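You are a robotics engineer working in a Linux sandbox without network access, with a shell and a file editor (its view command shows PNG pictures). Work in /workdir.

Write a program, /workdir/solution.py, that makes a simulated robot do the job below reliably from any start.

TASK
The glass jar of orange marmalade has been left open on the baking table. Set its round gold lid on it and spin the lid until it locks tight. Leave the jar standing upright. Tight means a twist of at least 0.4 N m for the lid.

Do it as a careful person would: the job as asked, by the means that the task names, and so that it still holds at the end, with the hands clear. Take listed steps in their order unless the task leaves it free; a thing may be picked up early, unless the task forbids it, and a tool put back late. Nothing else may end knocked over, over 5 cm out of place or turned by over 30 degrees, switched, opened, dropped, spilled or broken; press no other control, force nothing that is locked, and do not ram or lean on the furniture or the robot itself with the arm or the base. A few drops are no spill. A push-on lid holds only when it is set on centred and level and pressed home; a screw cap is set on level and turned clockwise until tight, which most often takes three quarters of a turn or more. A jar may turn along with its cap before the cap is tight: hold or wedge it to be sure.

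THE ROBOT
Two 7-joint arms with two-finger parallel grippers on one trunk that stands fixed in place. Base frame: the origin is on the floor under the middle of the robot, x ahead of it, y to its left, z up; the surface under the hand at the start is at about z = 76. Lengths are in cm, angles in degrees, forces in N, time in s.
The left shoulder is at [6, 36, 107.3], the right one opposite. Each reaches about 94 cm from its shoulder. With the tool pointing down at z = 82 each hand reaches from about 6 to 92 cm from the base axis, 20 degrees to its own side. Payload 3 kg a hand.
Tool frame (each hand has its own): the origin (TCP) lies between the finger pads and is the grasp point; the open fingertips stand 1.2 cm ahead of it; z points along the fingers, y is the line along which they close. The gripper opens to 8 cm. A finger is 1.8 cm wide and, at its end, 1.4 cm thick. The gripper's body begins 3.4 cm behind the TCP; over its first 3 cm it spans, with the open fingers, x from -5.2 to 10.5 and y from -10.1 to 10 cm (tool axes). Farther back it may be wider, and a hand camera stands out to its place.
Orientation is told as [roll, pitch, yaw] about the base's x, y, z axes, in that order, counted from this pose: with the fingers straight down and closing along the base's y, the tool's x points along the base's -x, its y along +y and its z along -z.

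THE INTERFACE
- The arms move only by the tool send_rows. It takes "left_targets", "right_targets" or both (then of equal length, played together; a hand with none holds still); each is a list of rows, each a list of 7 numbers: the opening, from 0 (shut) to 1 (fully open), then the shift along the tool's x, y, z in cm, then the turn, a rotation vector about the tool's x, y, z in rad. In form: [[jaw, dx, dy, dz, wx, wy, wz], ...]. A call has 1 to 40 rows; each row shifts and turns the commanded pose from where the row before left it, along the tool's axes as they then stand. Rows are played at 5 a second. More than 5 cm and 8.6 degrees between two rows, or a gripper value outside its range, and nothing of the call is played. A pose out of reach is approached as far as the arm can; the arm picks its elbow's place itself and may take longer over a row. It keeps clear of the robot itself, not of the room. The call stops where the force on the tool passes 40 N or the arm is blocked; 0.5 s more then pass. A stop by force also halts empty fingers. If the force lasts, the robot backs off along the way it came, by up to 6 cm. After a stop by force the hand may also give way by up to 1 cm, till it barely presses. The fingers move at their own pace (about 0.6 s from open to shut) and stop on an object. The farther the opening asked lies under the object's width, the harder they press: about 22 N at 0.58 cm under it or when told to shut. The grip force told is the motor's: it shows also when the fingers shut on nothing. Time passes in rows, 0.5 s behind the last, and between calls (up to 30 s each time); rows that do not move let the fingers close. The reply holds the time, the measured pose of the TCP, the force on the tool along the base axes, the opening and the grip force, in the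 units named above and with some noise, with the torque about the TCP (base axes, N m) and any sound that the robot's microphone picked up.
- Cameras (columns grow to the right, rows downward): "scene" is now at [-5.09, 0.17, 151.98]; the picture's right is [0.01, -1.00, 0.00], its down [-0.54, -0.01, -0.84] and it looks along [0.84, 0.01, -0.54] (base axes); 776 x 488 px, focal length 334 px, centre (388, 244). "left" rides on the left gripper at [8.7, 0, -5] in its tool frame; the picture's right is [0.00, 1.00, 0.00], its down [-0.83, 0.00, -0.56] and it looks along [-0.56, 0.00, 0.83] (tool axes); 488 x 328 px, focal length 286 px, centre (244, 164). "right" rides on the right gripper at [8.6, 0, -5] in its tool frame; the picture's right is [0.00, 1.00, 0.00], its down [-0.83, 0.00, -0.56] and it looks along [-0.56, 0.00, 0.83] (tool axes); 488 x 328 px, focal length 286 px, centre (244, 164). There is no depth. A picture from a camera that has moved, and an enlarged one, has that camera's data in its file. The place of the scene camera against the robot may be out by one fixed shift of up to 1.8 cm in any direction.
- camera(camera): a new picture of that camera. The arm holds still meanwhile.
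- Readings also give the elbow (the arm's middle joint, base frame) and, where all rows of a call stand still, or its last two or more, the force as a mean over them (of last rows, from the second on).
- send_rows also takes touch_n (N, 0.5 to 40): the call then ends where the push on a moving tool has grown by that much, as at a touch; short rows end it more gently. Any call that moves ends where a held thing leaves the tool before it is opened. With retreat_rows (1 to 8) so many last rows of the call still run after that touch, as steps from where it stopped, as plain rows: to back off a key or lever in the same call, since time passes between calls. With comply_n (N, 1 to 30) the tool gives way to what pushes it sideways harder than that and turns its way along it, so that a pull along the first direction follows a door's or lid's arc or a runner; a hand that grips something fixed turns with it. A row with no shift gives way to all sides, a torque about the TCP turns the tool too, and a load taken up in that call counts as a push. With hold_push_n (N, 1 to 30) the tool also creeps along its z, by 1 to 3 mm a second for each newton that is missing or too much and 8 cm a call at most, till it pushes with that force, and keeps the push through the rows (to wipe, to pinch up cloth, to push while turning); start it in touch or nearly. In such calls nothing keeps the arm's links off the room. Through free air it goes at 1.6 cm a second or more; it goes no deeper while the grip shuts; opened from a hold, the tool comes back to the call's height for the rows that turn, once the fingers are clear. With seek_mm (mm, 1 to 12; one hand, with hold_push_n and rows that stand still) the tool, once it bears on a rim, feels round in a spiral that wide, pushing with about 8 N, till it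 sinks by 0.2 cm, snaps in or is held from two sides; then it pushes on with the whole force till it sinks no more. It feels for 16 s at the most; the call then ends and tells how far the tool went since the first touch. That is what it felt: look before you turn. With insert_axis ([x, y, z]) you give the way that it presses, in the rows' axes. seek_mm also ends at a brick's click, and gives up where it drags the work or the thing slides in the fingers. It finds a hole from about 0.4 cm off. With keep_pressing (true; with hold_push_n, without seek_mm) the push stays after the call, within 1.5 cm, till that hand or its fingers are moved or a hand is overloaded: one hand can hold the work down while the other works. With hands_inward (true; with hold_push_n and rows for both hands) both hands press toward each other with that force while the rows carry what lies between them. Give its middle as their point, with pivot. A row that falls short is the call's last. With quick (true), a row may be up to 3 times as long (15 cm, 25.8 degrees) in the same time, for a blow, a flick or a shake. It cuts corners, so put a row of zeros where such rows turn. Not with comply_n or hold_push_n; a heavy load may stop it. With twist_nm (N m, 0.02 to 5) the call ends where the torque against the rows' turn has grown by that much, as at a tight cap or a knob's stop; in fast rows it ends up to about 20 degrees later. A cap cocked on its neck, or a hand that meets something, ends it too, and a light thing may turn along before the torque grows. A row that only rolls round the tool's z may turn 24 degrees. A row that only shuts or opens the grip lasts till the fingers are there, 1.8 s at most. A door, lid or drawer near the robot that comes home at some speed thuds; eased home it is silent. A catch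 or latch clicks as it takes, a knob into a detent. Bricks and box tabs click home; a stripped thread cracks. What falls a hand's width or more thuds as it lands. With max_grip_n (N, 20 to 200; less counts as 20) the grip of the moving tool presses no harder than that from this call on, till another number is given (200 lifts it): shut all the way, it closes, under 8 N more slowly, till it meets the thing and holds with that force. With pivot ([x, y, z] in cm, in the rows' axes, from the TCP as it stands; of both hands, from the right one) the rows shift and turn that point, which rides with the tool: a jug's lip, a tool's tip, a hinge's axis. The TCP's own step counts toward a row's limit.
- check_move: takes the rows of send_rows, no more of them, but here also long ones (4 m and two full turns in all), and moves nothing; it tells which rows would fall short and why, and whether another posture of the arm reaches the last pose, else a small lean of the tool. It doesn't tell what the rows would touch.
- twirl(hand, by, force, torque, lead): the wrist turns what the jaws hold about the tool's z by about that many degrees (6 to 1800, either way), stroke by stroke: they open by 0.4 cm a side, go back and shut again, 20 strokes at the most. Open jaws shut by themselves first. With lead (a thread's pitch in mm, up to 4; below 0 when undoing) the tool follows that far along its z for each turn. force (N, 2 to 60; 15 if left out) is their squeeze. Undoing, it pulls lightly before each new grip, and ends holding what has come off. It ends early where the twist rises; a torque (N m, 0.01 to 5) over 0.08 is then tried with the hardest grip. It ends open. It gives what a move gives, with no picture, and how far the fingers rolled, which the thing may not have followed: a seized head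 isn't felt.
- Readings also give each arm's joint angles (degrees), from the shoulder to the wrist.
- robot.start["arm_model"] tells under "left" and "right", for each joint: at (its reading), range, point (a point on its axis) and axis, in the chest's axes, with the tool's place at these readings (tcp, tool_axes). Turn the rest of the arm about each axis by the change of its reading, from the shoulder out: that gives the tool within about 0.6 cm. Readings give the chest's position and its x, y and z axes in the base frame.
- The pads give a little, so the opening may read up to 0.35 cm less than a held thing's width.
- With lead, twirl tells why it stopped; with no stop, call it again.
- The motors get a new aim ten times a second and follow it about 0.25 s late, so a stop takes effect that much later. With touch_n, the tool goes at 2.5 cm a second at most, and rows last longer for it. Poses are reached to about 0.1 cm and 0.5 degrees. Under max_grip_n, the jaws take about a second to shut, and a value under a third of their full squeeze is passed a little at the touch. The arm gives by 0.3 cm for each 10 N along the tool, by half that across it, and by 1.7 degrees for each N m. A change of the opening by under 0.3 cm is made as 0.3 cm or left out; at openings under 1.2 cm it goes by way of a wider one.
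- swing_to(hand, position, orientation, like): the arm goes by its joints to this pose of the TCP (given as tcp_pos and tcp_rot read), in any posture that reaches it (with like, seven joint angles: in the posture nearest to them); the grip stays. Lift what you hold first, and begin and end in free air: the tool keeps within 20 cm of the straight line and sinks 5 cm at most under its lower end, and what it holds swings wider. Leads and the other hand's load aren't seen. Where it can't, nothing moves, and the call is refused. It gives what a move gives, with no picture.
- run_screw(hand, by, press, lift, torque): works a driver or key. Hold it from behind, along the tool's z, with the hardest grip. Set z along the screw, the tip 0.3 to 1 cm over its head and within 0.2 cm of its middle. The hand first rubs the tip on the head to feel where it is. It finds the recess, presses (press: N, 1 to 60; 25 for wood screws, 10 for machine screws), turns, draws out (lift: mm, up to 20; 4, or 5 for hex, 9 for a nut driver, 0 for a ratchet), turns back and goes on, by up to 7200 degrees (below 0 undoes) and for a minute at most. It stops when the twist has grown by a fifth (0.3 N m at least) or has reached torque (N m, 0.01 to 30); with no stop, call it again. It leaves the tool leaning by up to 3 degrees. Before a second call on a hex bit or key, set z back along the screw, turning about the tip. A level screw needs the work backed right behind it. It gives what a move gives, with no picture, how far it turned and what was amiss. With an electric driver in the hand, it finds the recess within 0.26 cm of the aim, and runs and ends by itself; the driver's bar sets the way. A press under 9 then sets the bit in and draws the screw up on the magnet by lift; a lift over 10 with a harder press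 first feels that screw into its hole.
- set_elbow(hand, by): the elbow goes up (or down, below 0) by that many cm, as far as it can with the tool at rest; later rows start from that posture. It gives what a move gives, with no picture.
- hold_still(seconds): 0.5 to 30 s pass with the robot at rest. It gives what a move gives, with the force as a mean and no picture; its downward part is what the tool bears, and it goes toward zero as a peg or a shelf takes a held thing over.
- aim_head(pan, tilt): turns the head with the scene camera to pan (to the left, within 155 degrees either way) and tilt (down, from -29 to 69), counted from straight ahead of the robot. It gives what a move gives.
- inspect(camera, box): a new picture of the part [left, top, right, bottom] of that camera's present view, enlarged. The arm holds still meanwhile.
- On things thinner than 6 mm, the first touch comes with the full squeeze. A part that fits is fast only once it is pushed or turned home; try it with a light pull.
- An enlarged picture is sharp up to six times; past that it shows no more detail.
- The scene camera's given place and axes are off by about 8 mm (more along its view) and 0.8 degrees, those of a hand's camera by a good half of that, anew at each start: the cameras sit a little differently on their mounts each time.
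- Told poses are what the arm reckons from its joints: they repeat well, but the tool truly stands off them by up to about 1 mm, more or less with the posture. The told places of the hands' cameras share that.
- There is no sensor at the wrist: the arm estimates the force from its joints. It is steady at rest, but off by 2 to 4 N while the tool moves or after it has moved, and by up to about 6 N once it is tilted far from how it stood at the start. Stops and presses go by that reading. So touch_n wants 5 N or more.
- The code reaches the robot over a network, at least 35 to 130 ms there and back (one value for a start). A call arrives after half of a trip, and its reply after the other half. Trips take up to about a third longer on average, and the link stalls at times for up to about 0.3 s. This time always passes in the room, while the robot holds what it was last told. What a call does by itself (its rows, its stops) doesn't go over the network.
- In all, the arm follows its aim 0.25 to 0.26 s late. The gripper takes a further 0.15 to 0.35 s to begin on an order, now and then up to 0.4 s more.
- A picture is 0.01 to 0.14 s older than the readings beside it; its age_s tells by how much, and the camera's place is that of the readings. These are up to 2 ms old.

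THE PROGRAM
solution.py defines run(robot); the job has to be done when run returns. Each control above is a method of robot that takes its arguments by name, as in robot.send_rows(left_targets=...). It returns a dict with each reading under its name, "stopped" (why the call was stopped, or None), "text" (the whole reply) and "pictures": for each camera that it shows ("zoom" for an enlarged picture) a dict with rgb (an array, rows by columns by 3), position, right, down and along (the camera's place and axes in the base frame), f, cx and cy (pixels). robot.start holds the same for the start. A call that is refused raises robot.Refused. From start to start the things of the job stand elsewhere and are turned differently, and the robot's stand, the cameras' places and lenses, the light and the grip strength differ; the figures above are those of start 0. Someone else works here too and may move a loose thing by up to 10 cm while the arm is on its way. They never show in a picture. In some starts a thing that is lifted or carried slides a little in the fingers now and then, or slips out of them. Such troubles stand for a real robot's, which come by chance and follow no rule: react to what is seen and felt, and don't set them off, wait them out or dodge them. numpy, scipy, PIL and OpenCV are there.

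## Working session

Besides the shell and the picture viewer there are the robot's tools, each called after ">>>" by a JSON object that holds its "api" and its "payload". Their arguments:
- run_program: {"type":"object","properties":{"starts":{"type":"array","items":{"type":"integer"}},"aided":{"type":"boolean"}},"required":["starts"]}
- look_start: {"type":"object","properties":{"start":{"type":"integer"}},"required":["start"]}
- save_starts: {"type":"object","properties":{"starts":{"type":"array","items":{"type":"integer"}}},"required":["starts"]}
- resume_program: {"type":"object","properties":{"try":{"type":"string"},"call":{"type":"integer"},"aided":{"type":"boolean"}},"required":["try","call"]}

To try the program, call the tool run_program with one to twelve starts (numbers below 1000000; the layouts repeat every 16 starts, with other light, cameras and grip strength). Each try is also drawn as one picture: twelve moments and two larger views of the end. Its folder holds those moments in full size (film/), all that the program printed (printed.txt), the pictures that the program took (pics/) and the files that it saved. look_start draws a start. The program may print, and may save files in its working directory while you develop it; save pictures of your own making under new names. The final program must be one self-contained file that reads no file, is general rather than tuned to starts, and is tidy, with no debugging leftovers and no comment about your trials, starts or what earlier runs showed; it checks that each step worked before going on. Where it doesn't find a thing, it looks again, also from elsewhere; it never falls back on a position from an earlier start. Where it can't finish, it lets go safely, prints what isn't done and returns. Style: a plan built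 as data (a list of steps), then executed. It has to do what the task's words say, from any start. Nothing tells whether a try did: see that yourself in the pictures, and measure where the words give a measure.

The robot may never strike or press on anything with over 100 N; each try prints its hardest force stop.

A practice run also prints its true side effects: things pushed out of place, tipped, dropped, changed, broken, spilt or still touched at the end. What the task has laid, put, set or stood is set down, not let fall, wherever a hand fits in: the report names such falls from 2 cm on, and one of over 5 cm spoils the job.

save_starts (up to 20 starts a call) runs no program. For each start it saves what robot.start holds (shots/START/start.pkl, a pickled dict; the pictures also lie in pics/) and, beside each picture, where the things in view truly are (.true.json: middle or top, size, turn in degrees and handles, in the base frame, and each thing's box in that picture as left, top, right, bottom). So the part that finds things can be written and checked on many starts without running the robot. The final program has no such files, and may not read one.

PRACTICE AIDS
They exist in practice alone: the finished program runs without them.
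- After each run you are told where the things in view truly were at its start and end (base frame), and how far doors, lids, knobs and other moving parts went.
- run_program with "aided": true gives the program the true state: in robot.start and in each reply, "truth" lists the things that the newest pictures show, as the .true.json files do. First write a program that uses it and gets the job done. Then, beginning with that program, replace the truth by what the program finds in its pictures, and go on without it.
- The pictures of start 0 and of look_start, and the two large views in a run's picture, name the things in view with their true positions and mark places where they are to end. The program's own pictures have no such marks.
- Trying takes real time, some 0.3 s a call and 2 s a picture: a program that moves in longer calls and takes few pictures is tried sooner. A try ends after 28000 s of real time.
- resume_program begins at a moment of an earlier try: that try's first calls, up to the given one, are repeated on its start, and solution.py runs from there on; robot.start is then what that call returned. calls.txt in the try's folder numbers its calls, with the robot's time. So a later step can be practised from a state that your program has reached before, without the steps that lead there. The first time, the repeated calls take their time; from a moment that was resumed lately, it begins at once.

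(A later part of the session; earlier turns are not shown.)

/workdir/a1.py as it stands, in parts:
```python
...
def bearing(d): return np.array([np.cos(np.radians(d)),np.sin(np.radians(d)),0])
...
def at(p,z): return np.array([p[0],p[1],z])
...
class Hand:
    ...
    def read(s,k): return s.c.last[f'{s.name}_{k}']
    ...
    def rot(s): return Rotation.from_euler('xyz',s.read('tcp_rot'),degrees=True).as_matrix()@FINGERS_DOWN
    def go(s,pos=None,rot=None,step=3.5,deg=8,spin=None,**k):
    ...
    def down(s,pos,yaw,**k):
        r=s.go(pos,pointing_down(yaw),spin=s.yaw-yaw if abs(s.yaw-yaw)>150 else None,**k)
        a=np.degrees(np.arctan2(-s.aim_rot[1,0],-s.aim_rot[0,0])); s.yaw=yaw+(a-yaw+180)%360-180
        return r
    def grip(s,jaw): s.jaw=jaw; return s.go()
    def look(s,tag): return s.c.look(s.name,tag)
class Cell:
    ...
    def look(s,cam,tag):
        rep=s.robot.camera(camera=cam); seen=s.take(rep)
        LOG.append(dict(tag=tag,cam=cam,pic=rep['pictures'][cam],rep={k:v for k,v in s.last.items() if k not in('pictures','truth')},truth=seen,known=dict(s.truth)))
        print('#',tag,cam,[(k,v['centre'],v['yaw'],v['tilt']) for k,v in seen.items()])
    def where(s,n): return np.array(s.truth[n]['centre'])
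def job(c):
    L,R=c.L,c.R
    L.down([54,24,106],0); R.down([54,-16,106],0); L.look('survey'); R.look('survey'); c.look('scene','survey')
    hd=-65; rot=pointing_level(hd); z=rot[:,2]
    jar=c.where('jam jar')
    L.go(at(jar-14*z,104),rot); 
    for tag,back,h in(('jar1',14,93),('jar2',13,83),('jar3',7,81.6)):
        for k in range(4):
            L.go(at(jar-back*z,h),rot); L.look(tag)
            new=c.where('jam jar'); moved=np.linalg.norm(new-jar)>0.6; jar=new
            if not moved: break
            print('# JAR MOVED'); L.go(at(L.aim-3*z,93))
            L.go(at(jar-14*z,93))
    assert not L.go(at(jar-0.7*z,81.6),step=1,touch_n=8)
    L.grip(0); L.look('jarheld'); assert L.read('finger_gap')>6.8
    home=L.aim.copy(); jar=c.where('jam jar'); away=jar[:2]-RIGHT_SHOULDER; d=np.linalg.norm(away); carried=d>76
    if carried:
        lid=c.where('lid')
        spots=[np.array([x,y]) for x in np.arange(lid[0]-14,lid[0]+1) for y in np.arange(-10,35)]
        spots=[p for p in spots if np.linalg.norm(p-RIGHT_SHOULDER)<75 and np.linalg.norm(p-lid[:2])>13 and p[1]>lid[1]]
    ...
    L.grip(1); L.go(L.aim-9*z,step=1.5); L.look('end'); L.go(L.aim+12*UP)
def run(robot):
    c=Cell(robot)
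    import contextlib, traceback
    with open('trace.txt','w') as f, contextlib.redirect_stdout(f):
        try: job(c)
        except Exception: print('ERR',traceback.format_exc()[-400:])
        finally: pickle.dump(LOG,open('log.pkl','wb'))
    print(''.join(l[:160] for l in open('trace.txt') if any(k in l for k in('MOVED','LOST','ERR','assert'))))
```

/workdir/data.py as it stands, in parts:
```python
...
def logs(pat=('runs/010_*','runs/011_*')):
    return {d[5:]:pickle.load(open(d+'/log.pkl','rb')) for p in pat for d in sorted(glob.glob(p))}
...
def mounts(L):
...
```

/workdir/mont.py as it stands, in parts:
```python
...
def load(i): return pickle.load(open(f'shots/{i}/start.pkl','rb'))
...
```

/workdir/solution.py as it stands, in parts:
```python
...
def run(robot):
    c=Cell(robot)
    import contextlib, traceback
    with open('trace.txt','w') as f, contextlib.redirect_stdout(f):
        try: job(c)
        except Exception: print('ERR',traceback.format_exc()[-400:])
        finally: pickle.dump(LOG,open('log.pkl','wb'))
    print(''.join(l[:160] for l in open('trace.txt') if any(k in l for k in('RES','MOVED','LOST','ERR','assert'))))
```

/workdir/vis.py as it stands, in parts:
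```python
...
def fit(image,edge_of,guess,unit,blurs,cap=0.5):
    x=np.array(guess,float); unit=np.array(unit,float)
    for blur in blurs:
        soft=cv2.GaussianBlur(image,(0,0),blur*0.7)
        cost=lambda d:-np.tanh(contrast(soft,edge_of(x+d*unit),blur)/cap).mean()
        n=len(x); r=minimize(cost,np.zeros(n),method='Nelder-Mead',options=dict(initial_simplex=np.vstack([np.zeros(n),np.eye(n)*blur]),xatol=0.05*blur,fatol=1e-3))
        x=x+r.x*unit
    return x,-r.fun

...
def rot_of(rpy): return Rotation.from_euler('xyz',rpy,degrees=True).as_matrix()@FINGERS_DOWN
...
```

View /workdir/mine/t.png

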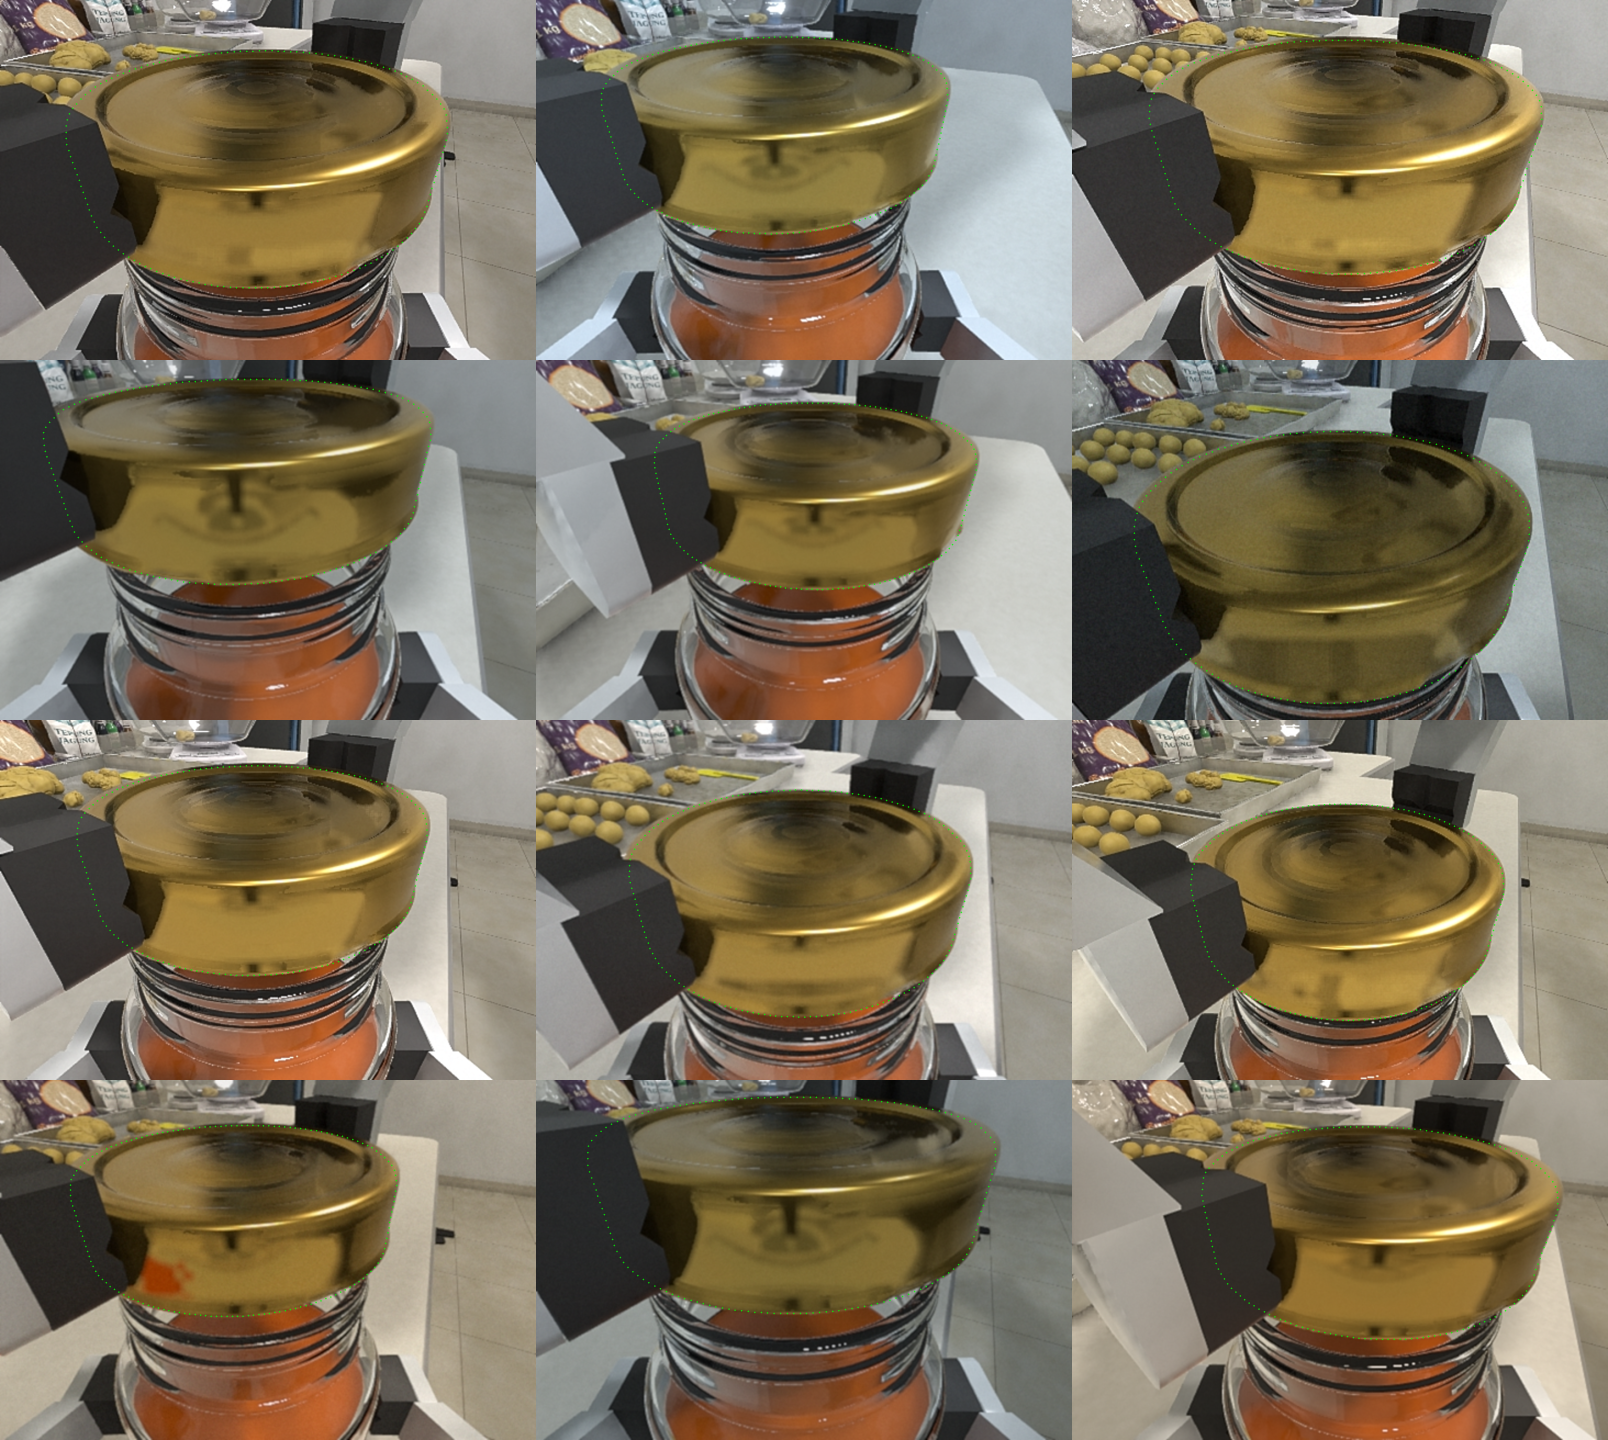

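```bash
cd /workdir && python - <<'E'
import pickle,json,glob,numpy as np
from data import *
L=logs()
for k in sorted(L,key=lambda k:int(k.split('start')[1])):
    n=k.split('start')[1]; st=pickle.load(open(f'shots/{n}/start.pkl','rb')); kn=L[k][3]['known']
    tq=[l.split()[-1] for l in open(f'runs/{k}/trace.txt') if l.startswith('# tq')]
    print(n,kn['jam jar']['centre'][:2],kn['lid']['centre'][:2],st['left_tcp_pos'],st['right_tcp_pos'],st['left_tcp_rot'][2],st['right_tcp_rot'][2],' '.join(tq))
E
grep -h STOP runs/011_start5/trace.txt | cut -c1-420; cat kin.py | head -60
```

```text
0 [61.0, -6.1] [73.0, -8.0] [63.38, 13.57, 99.96] [55.26, -26.63, 108.17] -0.1 0.0 0.38 0.5 0.6 0.74 0.71 0.74 0.7 0.54 0.38 0.62 0.82 0.89 0.74 0.8
t=36.3 right [61.99, 11.01, 87.02] [0.0, 0.1, 165.1] F [1.1, 2.0, -0.1] T [-0.17, 0.04, -0.02] gap 5.95 28.1 q [21.5, 48.8, 25.0, 79.5, -22.5, 56.6, -113.6]  STOP stopped in row 8 (right hand): the force on the tool changed by as much as was asked; the commanded pose now lies on the row's line, as far along as the tool got
t=66.8 right [62.0, 11.01, 87.15] [-0.1, 0.0, 105.1] F [0.5, 1.9, 1.7] T [-0.07, -0.07, -0.53] gap 6.0 28.7 q [27.7, 46.8, 16.5, 80.0, -14.7, 55.2, -57.5]  STOP stopped in row 16 (right hand): the torque grew by the amount asked; the commanded pose is now the measured one
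import pickle, numpy as np
from lib0 import *
from scipy.optimize import least_squares
S=pickle.load(open('shots/0/start.pkl','rb')); M=S['arm_model']; C=np.array([0,0,107.3])
def fk(h,q):
    m=M[h]; R=np.eye(3); t=np.zeros(3); pts=[];axs=[]
    for i in range(7):
        p=np.array(m['point'][i]); a=np.array(m['axis'][i]); a=a/np.linalg.norm(a)
        pts.append(R@p+t+C); axs.append(R@a)
        Q=Rot.from_rotvec(a*np.radians(q[i]-m['at'][i])).as_matrix()
        t=R@(p-Q@p)+t; R=R@Q
    return R@np.array(m['tcp'])+t+C, R@np.array(m['tool_axes']).T, pts, axs
def track(h,q,p,R,n=20):
    p0,Ra,_,_=fk(h,q); w=Rot.from_matrix(Ra.T@R).as_rotvec(); q=np.array(q,float); rg=np.array(M[h]['range'])
    for k in range(1,n+1):
        pk=p0+(np.array(p)-p0)*k/n; Rk=Ra@Rot.from_rotvec(w*k/n).as_matrix()
        for it in range(6):
            pp,RR,pts,axs=fk(h,q)
            e=np.r_[pk-pp,30*Rot.from_matrix(Rk@RR.T).as_rotvec()]
            J=np.array([np.r_[np.cross(a,pp-c),30*a] for c,a in zip(pts,axs)]).T
            q=np.clip(q+np.degrees(J.T@np.linalg.solve(J@J.T+np.eye(6),e)),rg[:,0],rg[:,1])
    return q,np.linalg.norm(e)
if __name__=='__main__':
    np.set_printoptions(precision=0,suppress=True,linewidth=200)
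    for hd in (-90,-70,-50,-30):
        q0,_=track('left',M['left']['at'],[62,35,100],side(hd))
        for xy in ((55,10),(61,-6),(73,-1),(60,27),(79,32),(66,5)):
            q,_=track('left',q0,[*xy,95],side(hd)); q,e=track('left',q,[*xy,81.6],side(hd))
            p,R,pts,axs=fk('left',q)
            print(hd,xy,q,round(e,1),'elbow',pts[3],'wrist',pts[4],'ax6',np.round(axs[5]*10))Traceback (most recent call last):
  File "<stdin>", line 6, in <module>
FileNotFoundError: [Errno 2] No such file or directory: 'runs/010_start1/trace.txt'
```

```bash
cd /workdir && python - <<'E'
import pickle,json,glob,numpy as np,os
from data import *
L=logs()
for k in sorted(L,key=lambda k:int(k.split('start')[1])):
    n=k.split('start')[1]; st=pickle.load(open(f'shots/{n}/start.pkl','rb')); kn=L[k][3]['known']
    f=f'runs/{k}/trace.txt'; f=f if os.path.exists(f) else f'runs/{k}/printed.txt'
    tq=[l.split()[-1] for l in open(f) if l.startswith('# tq')]
    print(n,kn['jam jar']['centre'][:2],kn['lid']['centre'][:2],np.round(st['left_tcp_pos']),np.round(st['right_tcp_pos']),' '.join(tq))
print(st.keys())
E
```

```text
0 [61.0, -6.1] [73.0, -8.0] [ 63.  14. 100.] [ 55. -27. 108.] 0.38 0.5 0.6 0.74 0.71 0.74 0.7 0.54 0.38 0.62 0.82 0.89 0.74 0.8
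1 [79.1, 31.9] [78.0, -8.0] [ 46.  29. 110.] [ 41.  -5. 108.] 0.34 0.29 0.46 0.45 0.53 0.51 0.61 0.65 0.89 1.12
2 [72.9, -1.4] [78.0, -13.0] [ 59.  17. 104.] [ 52. -33. 102.] 0.43 0.55 0.55 0.59 0.66 0.68 0.75 1.24
3 [62.3, 24.4] [73.0, -3.0] [ 45.  37. 105.] [ 48.  -8. 104.] 0.52 0.56 0.47 0.44 0.65 0.66 0.62 0.62 0.66 1.0 0.95 0.99 0.6 0.66
4 [57.4, 15.3] [73.0, -8.0] [ 48.  28. 105.] [ 65. -22. 107.] 0.39 0.45 0.5 0.58 0.65 0.71 0.74 0.87 1.08
5 [62.0, 11.0] [73.0, -13.0] [ 56.  26. 107.] [ 64. -27. 108.] 0.38 0.57 0.66 0.7 0.68 0.7 0.69 0.87 1.04
6 [70.8, 23.6] [73.0, -13.0] [ 48.  36. 104.] [ 48.  -7. 103.] 0.62 0.66 0.64 0.73 0.71 0.79 0.81 1.29
7 [75.0, 10.3] [73.0, -3.0] [ 58.  23. 100.] [ 52. -21. 102.] 0.71 0.88 0.87 0.81 1.25
8 [59.8, 26.6] [68.0, -8.0] [51. 37. 99.] [ 41.  -4. 108.] 0.72 0.63 0.67 0.83 0.7 0.83 0.96 1.3
9 [67.1, 4.3] [73.0, -8.0] [ 61.  21. 100.] [ 50. -24. 109.] 0.59 0.58 0.66 0.69 0.77 0.67 0.88 1.1
11 [67.8, 1.0] [73.0, -8.0] [ 57.  24. 104.] [ 52. -24. 101.] 0.57 0.7 0.62 0.73 0.76 0.92 0.77 0.69 0.9 0.99 1.0 1.01
12 [56.2, 13.5] [68.0, -8.0] [ 49.  23. 106.] [ 51. -18. 106.] 0.32 0.65 0.64 0.73 0.7 0.68 0.76 0.83 0.92 0.93 0.89 0.55 0.77 0.71
13 [64.9, 1.1] [78.0, -8.0] [ 67.  19. 100.] [ 54. -20. 104.] 0.58 0.64 0.71 0.77 0.77 0.76 1.0 1.28
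14 [55.3, 10.6] [68.0, -8.0] [ 62.  31. 102.] [ 51. -12. 110.] 0.53 0.54 0.44 0.57 0.64 0.65 0.66 0.86 0.86 0.55 0.23 0.26 0.53 0.8
15 [64.7, 6.8] [78.0, -8.0] [ 56.  28. 108.] [ 60. -24. 103.] 0.37 0.38 0.41 0.48 0.56 0.5 0.69 0.76 0.7 0.98 1.45
dict_keys(['stopped', 'text', 't', 'left_tcp_pos', 'left_tcp_rot', 'left_wrist_force', 'left_ft_torque', 'left_finger_gap', 'left_grip_force', 'left_joint angles', 'left_elbow', 'right_tcp_pos', 'right_tcp_rot', 'right_wrist_force', 'right_ft_torque', 'right_finger_gap', 'right_grip_force', 'right_joint angles', 'right_elbow', 'chest position', 'chest axes', 'pictures', 'arm_model'])
```

```bash
cd /workdir && python - <<'E'
s=open('a1.py').read()
head=s[:s.index('def job(c):')]; tail=s[s.index('def run(robot):'):]
job='''def job(c):
    L,R=c.L,c.R
    L.jaw=0; R.jaw=1; R.yaw=165; R.grip(1); L.look('x')
    jar=c.where('jam jar'); print('RES',jar,L.pos,(jar-L.pos)@bearing(-65))
    for closer in (0,0.3):
      for yaw in(165,150,135,115,95,80,65):
        R.go(at(R.aim,88.5)); R.down(at(jar-closer*bearing(-65),88.5),yaw); R.go(at(R.aim,87.6))
        s=R.go(at(R.aim,85.4),step=0.15,touch_n=5)
        print('RES',closer,yaw,R.pos,R.read('wrist_force'),L.read('wrist_force'),bool(s))
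    R.go(at(R.aim,88.5)); R.down(at(jar,88.5),115); R.go(at(jar,87))
    c.look('scene','x'); R.look('x')
'''
open('solution.py','w').write(head+job+tail.replace("'MOVED',","'RES','MOVED',"))
E
```

```text
(no output)
```

>>> {"api": "resume_program", "payload": {"try": "runs/011_start12", "call": 36, "aided": true}}

```text
start 12: the program ran to its end; ended at 140 s after 63 calls; force stops 0; side effects: jam jar is still touched; picture: runs/013_start12/film.png
truly, at the start (base frame, cm): jam jar middle [56.2, 13.5, 81.1], turned -142.0 degrees; lid middle [68.0, -8.0, 76.7], turned -90.0 degrees
truly, at the end (base frame, cm): jam jar middle [56.3, 13.5, 81.1], turned -142.0 degrees; lid middle [56.3, 13.5, 86.1], turned -165.0 degrees; dough ball middle [86.4, -5.3, 77.3]; dough ball middle [91.1, 3.9, 77.4]; tray of dough balls middle [91.6, 2.5, 77.4], turned -87.0 degrees; dough ball middle [91.1, -0.5, 77.2]; dough ball middle [91.1, -5.6, 77.4]; dough ball middle [88.2, -10.6, 77.3]; dough ball middle [95.7, -0.3, 77.3]; dough ball middle [92.3, -10.3, 77.4]; dough ball middle [95.4, -5.2, 77.2]
RES [56.3 13.5 81.1] [55.87 14.17 81.56] 0.788952069863056
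RES 0 165 [56.3  13.5  85.37] [-1.4, 0.7, 1.4] [-0.7, -1.9, -0.3] False
RES 0 150 [56.31 13.54 85.23] [0.2, -0.3, 2.6] [-0.8, -1.8, -0.3] False
RES 0 135 [56.32 13.49 85.22] [-0.6, -0.4, 1.5] [-0.9, -1.7, -0.3] False
RES 0 115 [56.3  13.5  85.25] [0.9, 1.6, 1.9] [-0.6, -1.9, -0.5] False
RES 0 95 [56.28 13.49 85.1 ] [0.0, 0.9, 1.2] [-0.7, -1.5, -0.3] False
RES 0 80 [56.3  13.52 85.09] [0.9, 1.6, 1.8] [-0.9, -1.5, -0.4] False
RES 0 65 [56.31 13.45 85.04] [0.2, -0.5, 2.1] [-0.6, -1.3, -0.3] False
RES 0.3 165 [56.17 13.74 85.05] [-0.2, 0.2, 1.5] [-0.7, -1.3, 0.2] False
RES 0.3 150 [56.15 13.76 84.99] [0.8, -0.2, 1.5] [-0.6, -1.3, -0.5] False
RES 0.3 135 [56.17 13.77 84.91] [0.8, 0.5, 1.5] [-0.7, -1.1, -0.3] False
RES 0.3 115 [56.15 13.75 84.8 ] [0.6, -0.1, 1.1] [-0.5, -1.0, -0.6] False
RES 0.3 95 [56.23 13.74 84.78] [-0.1, -0.5, 1.5] [-0.1, -0.7, -0.4] False
RES 0.3 80 [56.15 13.79 84.72] [0.1, -0.6, 0.1] [0.4, -0.8, -0.5] False
RES 0.3 65 [56.16 13.72 84.68] [0.7, 0.2, 0.6] [-0.2, -0.8, -0.4] False
```

```bash
cd /workdir && cat > prog.py <<'E'
"""Close the marmalade jar: the left hand steadies it, the right hand screws the lid on.

Lengths are in cm, angles in degrees, and places in the base frame unless said otherwise.
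"""
from collections import namedtuple
from itertools import product

import cv2
import numpy as np
from scipy.ndimage import map_coordinates
from scipy.optimize import minimize
from scipy.spatial.transform import Rotation

UP = np.array([0.0, 0.0, 1.0])
FINGERS_DOWN = np.diag([-1.0, 1.0, -1.0])
TABLE_Z = 76.0
JAR_RADIUS, JAR_HEIGHT = 3.6, 10.3
LID_RADIUS, LID_HEIGHT = 3.05, 1.4

RIGHT_SHOULDER = np.array([6.0, -36.0, 107.3])
WORKING_REACH = 76.0
TRAVEL_Z = 104.0
LOOKOUTS = {"left": [(54, 24), (46, 30), (62, 14)], "right": [(54, -16), (46, -8), (62, -24)]}

JAR_HEADING = -65.0
JAR_GRIP_Z = TABLE_Z + 5.6
JAR_GRIP_SHORT = 0.7
LID_GRIP_ABOVE = 0.8
SEAT_YAW = JAR_HEADING + 180
HALF_STROKE = 50.0
TIGHT_NM = 0.9

HAND_BOXES = np.array([
    [-1.9, 1.9, -10.4, 10.6, -11.5, -3.4],
    [-5.3, -2.7, -1.7, 1.7, -8.2, -4.3],
    [3.0, 11.1, -1.3, 1.3, -9.8, -4.7],
    [-4.5, 4.5, -4.5, 4.5, -26.0, -9.5],
    [-1.1, 1.1, 4.0, 6.7, -3.4, 1.2],
    [-1.1, 1.1, -6.7, -4.0, -3.4, 1.2],
])
PAD_EDGE = np.array([
    [0.82, 4.98, -0.5], [0.79, 4.98, 1.08], [0.79, 3.94, 1.08], [0.52, 3.9, 1.11],
    [0.33, 3.93, 0.99], [-0.02, 3.87, 1.07], [-0.57, 3.92, 0.99], [-0.88, 4.01, 0.64],
    [-0.79, 4.12, 0.36], [-0.82, 4.0, 0.13], [-0.8, 3.96, -0.5],
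])


class Setback(Exception):
    """A step did not work."""


# ---------------------------------------------------------------- geometry

def length(vector):
    return float(np.linalg.norm(vector))


def at_height(point, z):
    return np.array([point[0], point[1], z], float)


def level(vector):
    return at_height(vector, 0.0)


def bearing(angle):
    return np.array([np.cos(np.radians(angle)), np.sin(np.radians(angle)), 0.0])


def turned(rotation_vector):
    return Rotation.from_rotvec(rotation_vector, degrees=True).as_matrix()


def pointing_down(yaw):
    return turned(UP * yaw) @ FINGERS_DOWN


def pointing_level(heading):
    ahead = bearing(heading)
    return np.column_stack([UP, np.cross(ahead, UP), ahead])


def round_body(profile, step=4):
    """Points on an upright round body, from its (radius, height) pairs."""
    ring = np.array([bearing(angle) for angle in range(0, 360, step)])
    return np.vstack([radius * ring + height * UP for radius, height in profile])


def hand_points(position, axes):
    """Points that fill a hand at this pose."""
    spans = [[np.linspace(low, high, int((high - low) / 1.5) + 2) for low, high in box.reshape(3, 2)]
             for box in HAND_BOXES]
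    return np.array([point for span in spans for point in product(*span)]) @ axes.T + position


def clearance(position, axes, points):
    """The least distance from a hand at this pose to any of the points."""
    local = (points - position) @ axes
    outside = np.maximum(HAND_BOXES[:, None, 0::2] - local, local - HAND_BOXES[:, None, 1::2])
    return np.linalg.norm(np.maximum(outside, 0), axis=2).min()


# ---------------------------------------------------------------- vision

Thing = namedtuple("Thing", "name colour shape z least_match")
JAR = Thing("jar", "orange", round_body([(3.27, 0.29), (3.05, 6.43), (2.13, 6.97)]), TABLE_Z, 0.35)
LID = Thing("lid", "gold", round_body([(2.97, -0.66), (2.92, 0.45), (2.87, 0.6), (2.75, 0.69)]),
            TABLE_Z + LID_HEIGHT / 2, 0.55)
RIM_OUTSIDE, RIM_INSIDE = round_body([(2.72, 0)]), round_body([(2.48, 0)])
JAR_BODY = round_body([(JAR_RADIUS, z) for z in np.linspace(0, JAR_HEIGHT, 11)], 15)
SEARCH_GRID = np.array(list(product(np.arange(40, 92, 0.8), np.arange(-36, 48, 0.8), [0])))


def ramp(values, start, end):
    return np.clip((values - start) / (end - start), 0, 1)


def sample(image, pixels):
    return map_coordinates(image, [pixels[:, 1], pixels[:, 0]], order=1, cval=np.nan)


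def edge_along(corners, count):
    """Evenly spaced pixels on a clockwise path, and the outward normals there."""
    sides = np.diff(corners, axis=0)
    lengths = np.maximum(np.linalg.norm(sides, axis=1), 1e-9)
    ends = np.cumsum(lengths)
    way = (np.arange(count) + 0.5) / count * ends[-1]
    side = np.searchsorted(ends, way)
    along = sides[side] / lengths[side, None]
    return corners[side + 1] - along * (ends[side] - way)[:, None], along[:, ::-1] * [1, -1]


def joined(*edges):
    return [np.vstack(part) for part in zip(*edges)]


def contrast(image, edge, reach):
    """From -1 to 1 for each edge pixel: is the image higher inside? NaN off the picture."""
    pixels, normals = edge
    return np.tanh(sample(image, pixels - reach * normals) - sample(image, pixels + reach * normals))


def fit_edge(image, edge_of, guess, units, reaches):
    """Vary the parameters of edge_of, coarse to fine, until the edge lies on one in the image.

    A unit is the change of a parameter that moves the edge by about a pixel.
    Returns the parameters and how well the edge then matches, from 0 to 1.
    """
    best, units = np.array(guess, float), np.array(units, float)
    for reach in reaches:
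        soft = cv2.GaussianBlur(image, (0, 0), 0.7 * reach)
        simplex = np.vstack([np.zeros(len(best)), reach * np.eye(len(best))])
        found = minimize(lambda step: -np.nansum(contrast(soft, edge_of(best + step * units), reach)),
                         simplex[0], method="Nelder-Mead",
                         options={"initial_simplex": simplex, "xatol": 0.05 * reach, "fatol": 0.1})
        best = best + found.x * units
    steps = contrast(soft, edge_of(best), reach)
    return best, np.nansum(steps) / max(np.isfinite(steps).sum(), 0.7 * len(steps))


def best_fit(image, edge_of, guesses, units, reaches):
    """fit_edge from the few guesses that match best as they are."""
    soft = cv2.GaussianBlur(image, (0, 0), 0.5 * reaches[0])
    ranked = sorted(guesses, key=lambda guess: -np.nansum(contrast(soft, edge_of(guess), reaches[0])))
    return max((fit_edge(image, edge_of, guess, units, reaches) for guess in ranked[:4]),
               key=lambda fit: fit[1])


def camera_pose(picture):
    axes = np.column_stack([picture["right"], picture["down"], picture["along"]])
    return np.array(picture["position"], float), axes


class View:
    """A picture, its camera's pose, and how gold, orange, yellow and dark each pixel is."""

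    def __init__(self, picture, origin, axes):
        self.origin, self.axes, self.focal = origin, axes, picture["f"]
        self.centre = np.array([picture["cx"], picture["cy"]]) - 0.5
        rgb = picture["rgb"].astype(np.float32)
        pixels = rgb[::4, ::4].reshape(-1, 3)
        top = pixels.max(axis=1)
        pale = pixels[(top > 90) & (top < 250) & (pixels.min(axis=1) > 0.7 * top)]
        white = np.median(pale, axis=0) if len(pale) > 50 else np.full(3, 150, np.float32)
        red, green, blue = np.moveaxis(rgb / white + 0.025, 2, 0)
        saturation = (red - blue) / red
        hue = (green - blue) / np.maximum(red - blue, 0.01)
        self.gold = 2 * ramp(saturation, 0.12, 0.6) * ramp(hue, 0.4, 0.58)
        self.orange = 2 * ramp(saturation, 0.25, 0.65) * ramp(hue, 0.55, 0.42)
        self.yellow = 8 * (green - blue - 0.3 * (red - blue))
        self.dark = -1.7 * np.log(rgb.mean(axis=2) + 12)

    def project(self, points):
        local = (points - self.origin) @ self.axes
        return self.centre + self.focal * local[:, :2] / np.maximum(local[:, 2:], 0.3)

    def outline(self, points, count=160):
        hull = cv2.convexHull(self.project(points).astype(np.float32))[:, 0].astype(float)
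        return edge_along(np.vstack([hull, hull[:1]]), count)

    def pixel_size(self, point):
        return max((point - self.origin) @ self.axes[:, 2], 3.0) / self.focal

    def find(self, thing):
        """Where the thing stands on the table, or None if it is not in the picture."""
        image = getattr(self, thing.colour)
        places = SEARCH_GRID + thing.z * UP
        places = places[sample(cv2.blur(image, (15, 15)), self.project(places + thing.shape.mean(axis=0))) > 0.3]
        if len(places) == 0:
            return None
        soft = cv2.GaussianBlur(image, (0, 0), 1.5)
        rough = np.array([np.nansum(contrast(soft, self.outline(thing.shape[::3] + place, 40),
                                             0.7 / self.pixel_size(place))) for place in places])
        fits = []
        while len(places) and len(fits) < 3:
            place = places[np.argmax(rough)]
            unit = self.pixel_size(place)
            fits.append(fit_edge(image, lambda xy: self.outline(thing.shape + at_height(xy, thing.z)),
                                 place[:2], [unit, unit], [max(0.6 / unit, 3), 3, 1.5]))
            elsewhere = np.linalg.norm(places - place, axis=1) > 2
            places, rough = places[elsewhere], rough[elsewhere]
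        xy, match = max(fits, key=lambda fit: fit[1])
        self.match = match
        return at_height(xy, thing.z) if match > thing.least_match else None

    def measure_rim(self, near):
        """The middle of the jar's mouth, which shows as a dark ring, or None."""
        def ring(shift):
            middle = near + self.axes @ shift
            pixels, normals = self.outline(RIM_INSIDE + middle, 120)
            return joined(self.outline(RIM_OUTSIDE + middle), (pixels, -normals))

        guesses = product(np.arange(-0.6, 0.7, 0.15), np.arange(-0.6, 0.7, 0.15), np.arange(-0.9, 1, 0.3))
        shift, match = best_fit(self.dark, ring, guesses, self.pixel_size(near) * np.array([1, 1, 2]), [4, 2.5, 1.5])
        self.match = match
        return near + self.axes @ shift if match > 0.3 else None

    def measure_lid(self, near):
        """The middle of a lid close to the camera and its tilt, or None."""
        def edge(pose):
            tilt = turned(level(pose[3:])) if len(pose) > 3 else np.eye(3)
            return self.outline(LID.shape @ tilt.T + near + self.axes @ pose[:3])

        units = self.pixel_size(near) * np.array([1, 1, 2, 25, 25])
        shift, _ = fit_edge(self.gold, edge, [0, 0, 0], units[:3], [24, 12, 6])
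        pose, _ = fit_edge(self.gold, edge, [*shift, 0, 0], units, [6, 4])
        pose, match = fit_edge(self.yellow, edge, pose, units, [3, 1.5, 1.5])
        self.match = match
        return (near + self.axes @ pose[:3], length(pose[3:])) if match > 0.25 else None

    def correct_by_pads(self):
        """With the pose given in the tool frame: shift and roll it until the open pads match."""
        origin, axes = self.origin, self.axes

        def pads(error):
            self.origin, self.axes = origin + axes @ error[:3], axes @ turned(UP * error[3])
            return joined(edge_along(self.project(PAD_EDGE[::-1]), 70),
                          edge_along(self.project(PAD_EDGE * [1, -1, 1]), 70))

        across = np.arange(-1.2, 1.3, 0.24)
        guesses = product(across, across, np.arange(-2.8, 2.9, 0.4), [0])
        error, match = best_fit(self.dark, pads, map(np.array, guesses), [0.03, 0.03, 0.06, 0.35], [5, 2.5, 1.5])
        pads(error)
        self.match = match
        return match > 0.65
E
cat > t1.py <<'E'
from data import *; import prog as P, time, collections
from prog import *
from vis import rot_of
L=logs(); C=pickle.load(open('mine/C.pkl','rb')); M0=mounts(L); M={}
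for k in L:
    o=[]
    for e in L[k]:
        if e['tag'] in('survey','lid1') and e['cam']!='scene':
            cam=e['cam']; r=e['rep']; pos,rot=np.array(r[cam+'_tcp_pos']),rot_of(r[cam+'_tcp_rot']); a,b=camera_pose(e['pic'])
            t=time.time(); v=View(e['pic'],(a-pos)@rot,rot.T@b); ok=v.correct_by_pads()
            if e['tag']=='survey': M[k,cam]=(v.origin,v.axes)
            o.append('%s %s %.2f %.2f'%(cam,e['tag'],length(v.origin-M0[k,cam][0]),v.match))
    print(k,' | '.join(o),'%.1fs'%(time.time()-t))
pickle.dump(M,open('mine/M.pkl','wb'))
E
python t1.py
```

```text
010_start1 left survey 0.02 0.88 | right survey 0.04 0.86 | right lid1 0.04 0.78 0.4s
010_start2 left survey 0.02 0.87 | right survey 0.03 0.87 | right lid1 1.39 0.53 0.4s
010_start6 left survey 0.02 0.87 | right survey 0.05 0.82 | right lid1 2.04 0.50 0.4s
011_start0 left survey 0.01 0.85 | right survey 0.02 0.86 | right lid1 0.02 0.72 0.4s
011_start11 left survey 0.01 0.85 | right survey 0.03 0.86 | right lid1 0.00 0.88 0.3s
011_start12 left survey 0.04 0.84 | right survey 0.01 0.86 | right lid1 0.35 0.60 0.4s
011_start13 left survey 0.04 0.88 | right survey 0.03 0.86 | right lid1 0.01 0.80 0.4s
011_start14 left survey 0.02 0.84 | right survey 0.01 0.83 | right lid1 1.37 0.51 0.4s
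011_start15 left survey 0.02 0.89 | right survey 0.02 0.88 | right lid1 0.22 0.64 0.4s
011_start3 left survey 0.02 0.82 | right survey 0.01 0.86 | right lid1 0.04 0.69 0.4s
011_start4 left survey 0.04 0.85 | right survey 0.01 0.83 | right lid1 1.70 0.49 0.4s
011_start5 left survey 0.03 0.85 | right survey 0.02 0.82 | right lid1 1.70 0.45 0.4s
011_start7 left survey 0.02 0.86 | right survey 0.01 0.85 | right lid1 0.02 0.76 0.4s
011_start8 left survey 0.03 0.89 | right survey 0.02 0.84 | right lid1 0.84 0.54 0.3s
011_start9 left survey 0.03 0.85 | right survey 0.05 0.83 | right lid1 0.03 0.78 0.4s
```

```bash
cd /workdir && sed -i 's/return match > 0.65/return match > 0.72/' prog.py && cat > t2.py <<'E'
from data import *; import prog as P, time, collections
from prog import *
from vis import rot_of
L=logs(); M=pickle.load(open('mine/M.pkl','rb'))
def V(e,k):
    cam=e['cam']
    if cam=='scene': return View(e['pic'],*camera_pose(e['pic']))
    r=e['rep']; pos,rot=np.array(r[cam+'_tcp_pos']),rot_of(r[cam+'_tcp_rot']); return View(e['pic'],pos+rot@M[k,cam][0],rot@M[k,cam][1])
if __name__=='__main__':
  D=collections.defaultdict(list)
  for k in L:
    for e in L[k]:
        if e['tag'] in('survey','jar1','jar2','jar3','lid1','lid2','end'):
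            v=V(e,k)
            for th,nm in((JAR,'jam jar'),(LID,'lid')):
                t=time.time(); v.match=0; p=v.find(th._replace(least_match=0)); T=np.array(e['known'][nm]['centre'])
                D[th.name,e['tag'],e['cam']].append((np.inf if p is None else length(p[:2]-T[:2]),v.match,time.time()-t))
  for k in sorted(D):
    a=np.array(D[k]); g=a[:,0]<2.5
    print(*k,'good',g.sum(),'err',np.sort(a[g,0])[-3:].round(2),'match',np.sort(a[g,1])[:4].round(2),'| false',np.sort(a[~g,1])[-3:].round(2),'t %.1f'%a[:,2].max())
E
python t2.py
```

```text
jar end left good 15 err [0.15 0.17 0.2 ] match [0.35 0.37 0.39 0.4 ] | false [] t 0.1
jar jar1 left good 15 err [0.25 0.39 0.4 ] match [0.4  0.4  0.46 0.47] | false [] t 0.1
jar jar2 left good 15 err [0.24 0.25 0.31] match [0.45 0.47 0.48 0.49] | false [] t 0.1
jar jar3 left good 15 err [0.16 0.18 0.2 ] match [0.32 0.35 0.37 0.43] | false [] t 0.1
jar lid1 right good 15 err [0.43 0.47 1.02] match [0.39 0.42 0.46 0.47] | false [] t 0.1
jar lid2 right good 3 err [0.05 0.06 0.23] match [0.27 0.28 0.29] | false [0.01 0.04 0.07] t 0.1
jar survey left good 15 err [0.33 0.4  0.53] match [0.37 0.38 0.38 0.39] | false [] t 0.1
jar survey right good 10 err [0.43 0.5  2.23] match [0.1  0.37 0.47 0.48] | false [0.   0.   0.04] t 0.1
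jar survey scene good 10 err [1.58 2.08 2.11] match [0.3  0.32 0.33 0.34] | false [0.32 0.56 0.71] t 0.1
lid end left good 0 err [] match [] | false [0.38 0.39 0.42] t 0.2
lid jar1 left good 14 err [0.76 0.86 1.5 ] match [0.16 0.31 0.78 0.78] | false [0.31] t 0.1
lid jar2 left good 7 err [0.69 1.28 2.17] match [0.4  0.52 0.61 0.61] | false [0.4  0.41 0.43] t 0.1
lid jar3 left good 8 err [1.09 1.4  1.86] match [0.29 0.32 0.47 0.51] | false [0.39 0.39 0.4 ] t 0.1
lid lid1 right good 15 err [0.29 0.32 0.36] match [0.47 0.48 0.51 0.54] | false [] t 0.1
lid lid2 right good 15 err [0.08 0.09 0.09] match [0.69 0.71 0.72 0.72] | false [] t 0.1
lid survey left good 15 err [0.63 0.68 2.23] match [0.33 0.41 0.61 0.63] | false [] t 0.1
lid survey right good 15 err [0.51 0.55 0.7 ] match [0.77 0.79 0.79 0.79] | false [] t 0.1
lid survey scene good 12 err [1.9  2.28 2.39] match [0.68 0.83 0.84 0.84] | false [0.86 0.89 0.9 ] t 0.1
```

```bash
cd /workdir && sed -i 's/TABLE_Z, 0.35)/TABLE_Z, 0.25)/; s/LID_HEIGHT \/ 2, 0.55)/LID_HEIGHT \/ 2, 0.5)/' prog.py && cat > t3.py <<'E'
from t2 import *
rng=np.random.default_rng(0)
H=np.array([bearing(-65),bearing(25),UP])
L['012']=pickle.load(open('runs/012_start12/log.pkl','rb')); M['012','left']=M['011_start12','left']
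D=collections.defaultdict(list)
for k in L:
    if k!='012':
      for e in L[k]:
        if e['tag'] in('jarheld','jar3'):
            v=V(e,k); T=at_height(e['known']['jam jar']['centre'],86.3); t=time.time(); p=v.measure_rim(T+rng.normal(0,.2,3))
            D['rim',e['tag']].append(np.r_[H@(p-T) if p is not None else [9,9,9],0,v.match,time.time()-t])
            if e['tag']=='jarheld': rim=p-np.array(e['rep']['left_tcp_pos'])
      if k=='011_start12': rim12=rim
    else: rim=rim12
    for e in L[k]:
        if e['tag'] in('hover','on','closed','lidup','lidover','up') and (e['cam'],e['tag'])!=('right','closed'):
            v=V(e,k); T=np.array(e['known']['lid']['centre']); J=at_height(e['known']['jam jar']['centre'],86.3); t=time.time()
            r=v.measure_lid(T+rng.normal(0,.25,3)); p,tilt=r if r else (T+9,0)
            if e['cam']=='left':
                true=T-J
                if e['tag'] in('on','closed') and k!='012': true[:2]=0
                d=H@(p-rim-e['rep']['left_tcp_pos']-true)
            else: d=(p-T)@rot_of(e['rep']['right_tcp_rot'])
            D['lid',e['tag'],e['cam'],k=='012'].append(np.r_[d,tilt-e['known']['lid']['tilt'],v.match,time.time()-t])
for k in sorted(D,key=str):
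    a=np.array(D[k]); print(*k,len(a),'med',np.median(a,0)[:4].round(2),'sd',a.std(0)[:4].round(2),'max',np.abs(a-np.median(a,0)).max(0)[:4].round(2),'match %.2f t %.1f'%(a[:,4].min(),a[:,5].max()))
E
python t3.py
```

```text
lid closed left False 15 med [-0.02 -0.    0.11  0.95] sd [0.04 0.01 0.04 0.45] max [0.15 0.02 0.09 1.01] match 0.60 t 0.1
lid hover left False 15 med [0.04 0.01 0.01 1.31] sd [0.3  0.17 0.41 4.35] max [ 0.97  0.6   1.62 17.38] match 0.27 t 0.1
lid hover left True 11 med [ 0.05  0.04 -0.01  1.28] sd [0.19 0.17 0.04 1.24] max [0.52 0.51 0.1  3.19] match 0.27 t 0.1
lid hover right False 15 med [ 0.08 -0.   -0.01  0.89] sd [0.12 0.05 0.36 5.13] max [ 0.35  0.09  0.8  12.14] match 0.30 t 0.1
lid lidover right False 15 med [ 0.09  0.   -0.02  0.51] sd [0.08 0.04 0.23 2.9 ] max [ 0.23  0.09  0.86 11.3 ] match 0.31 t 0.1
lid lidup right False 15 med [0.03 0.02 0.04 0.61] sd [0.71 0.27 0.75 5.92] max [ 2.85  1.07  2.99 23.87] match 0.28 t 0.1
lid on left False 15 med [-0.02  0.01  0.03  1.22] sd [0.16 0.06 0.1  1.55] max [0.54 0.22 0.36 4.83] match 0.30 t 0.1
lid on left True 11 med [ 0.04 -0.03  0.05  1.31] sd [1.3  3.5  2.59 2.11] max [ 4.32 12.08  8.96  4.31] match 0.24 t 0.1
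lid up left True 11 med [ 0.05 -0.01 -0.02  1.41] sd [0.19 0.16 0.04 0.76] max [0.49 0.4  0.11 1.97] match 0.27 t 0.1
rim jar3 15 med [9. 9. 9. 0.] sd [4.56 4.5  4.48 0.  ] max [9.34 9.13 9.1  0.  ] match 0.17 t 0.3
rim jarheld 20 med [-0.02 -0.04  0.01  0.  ] sd [0.05 0.05 0.04 0.  ] max [0.13 0.1  0.11 0.  ] match 0.47 t 0.2
```

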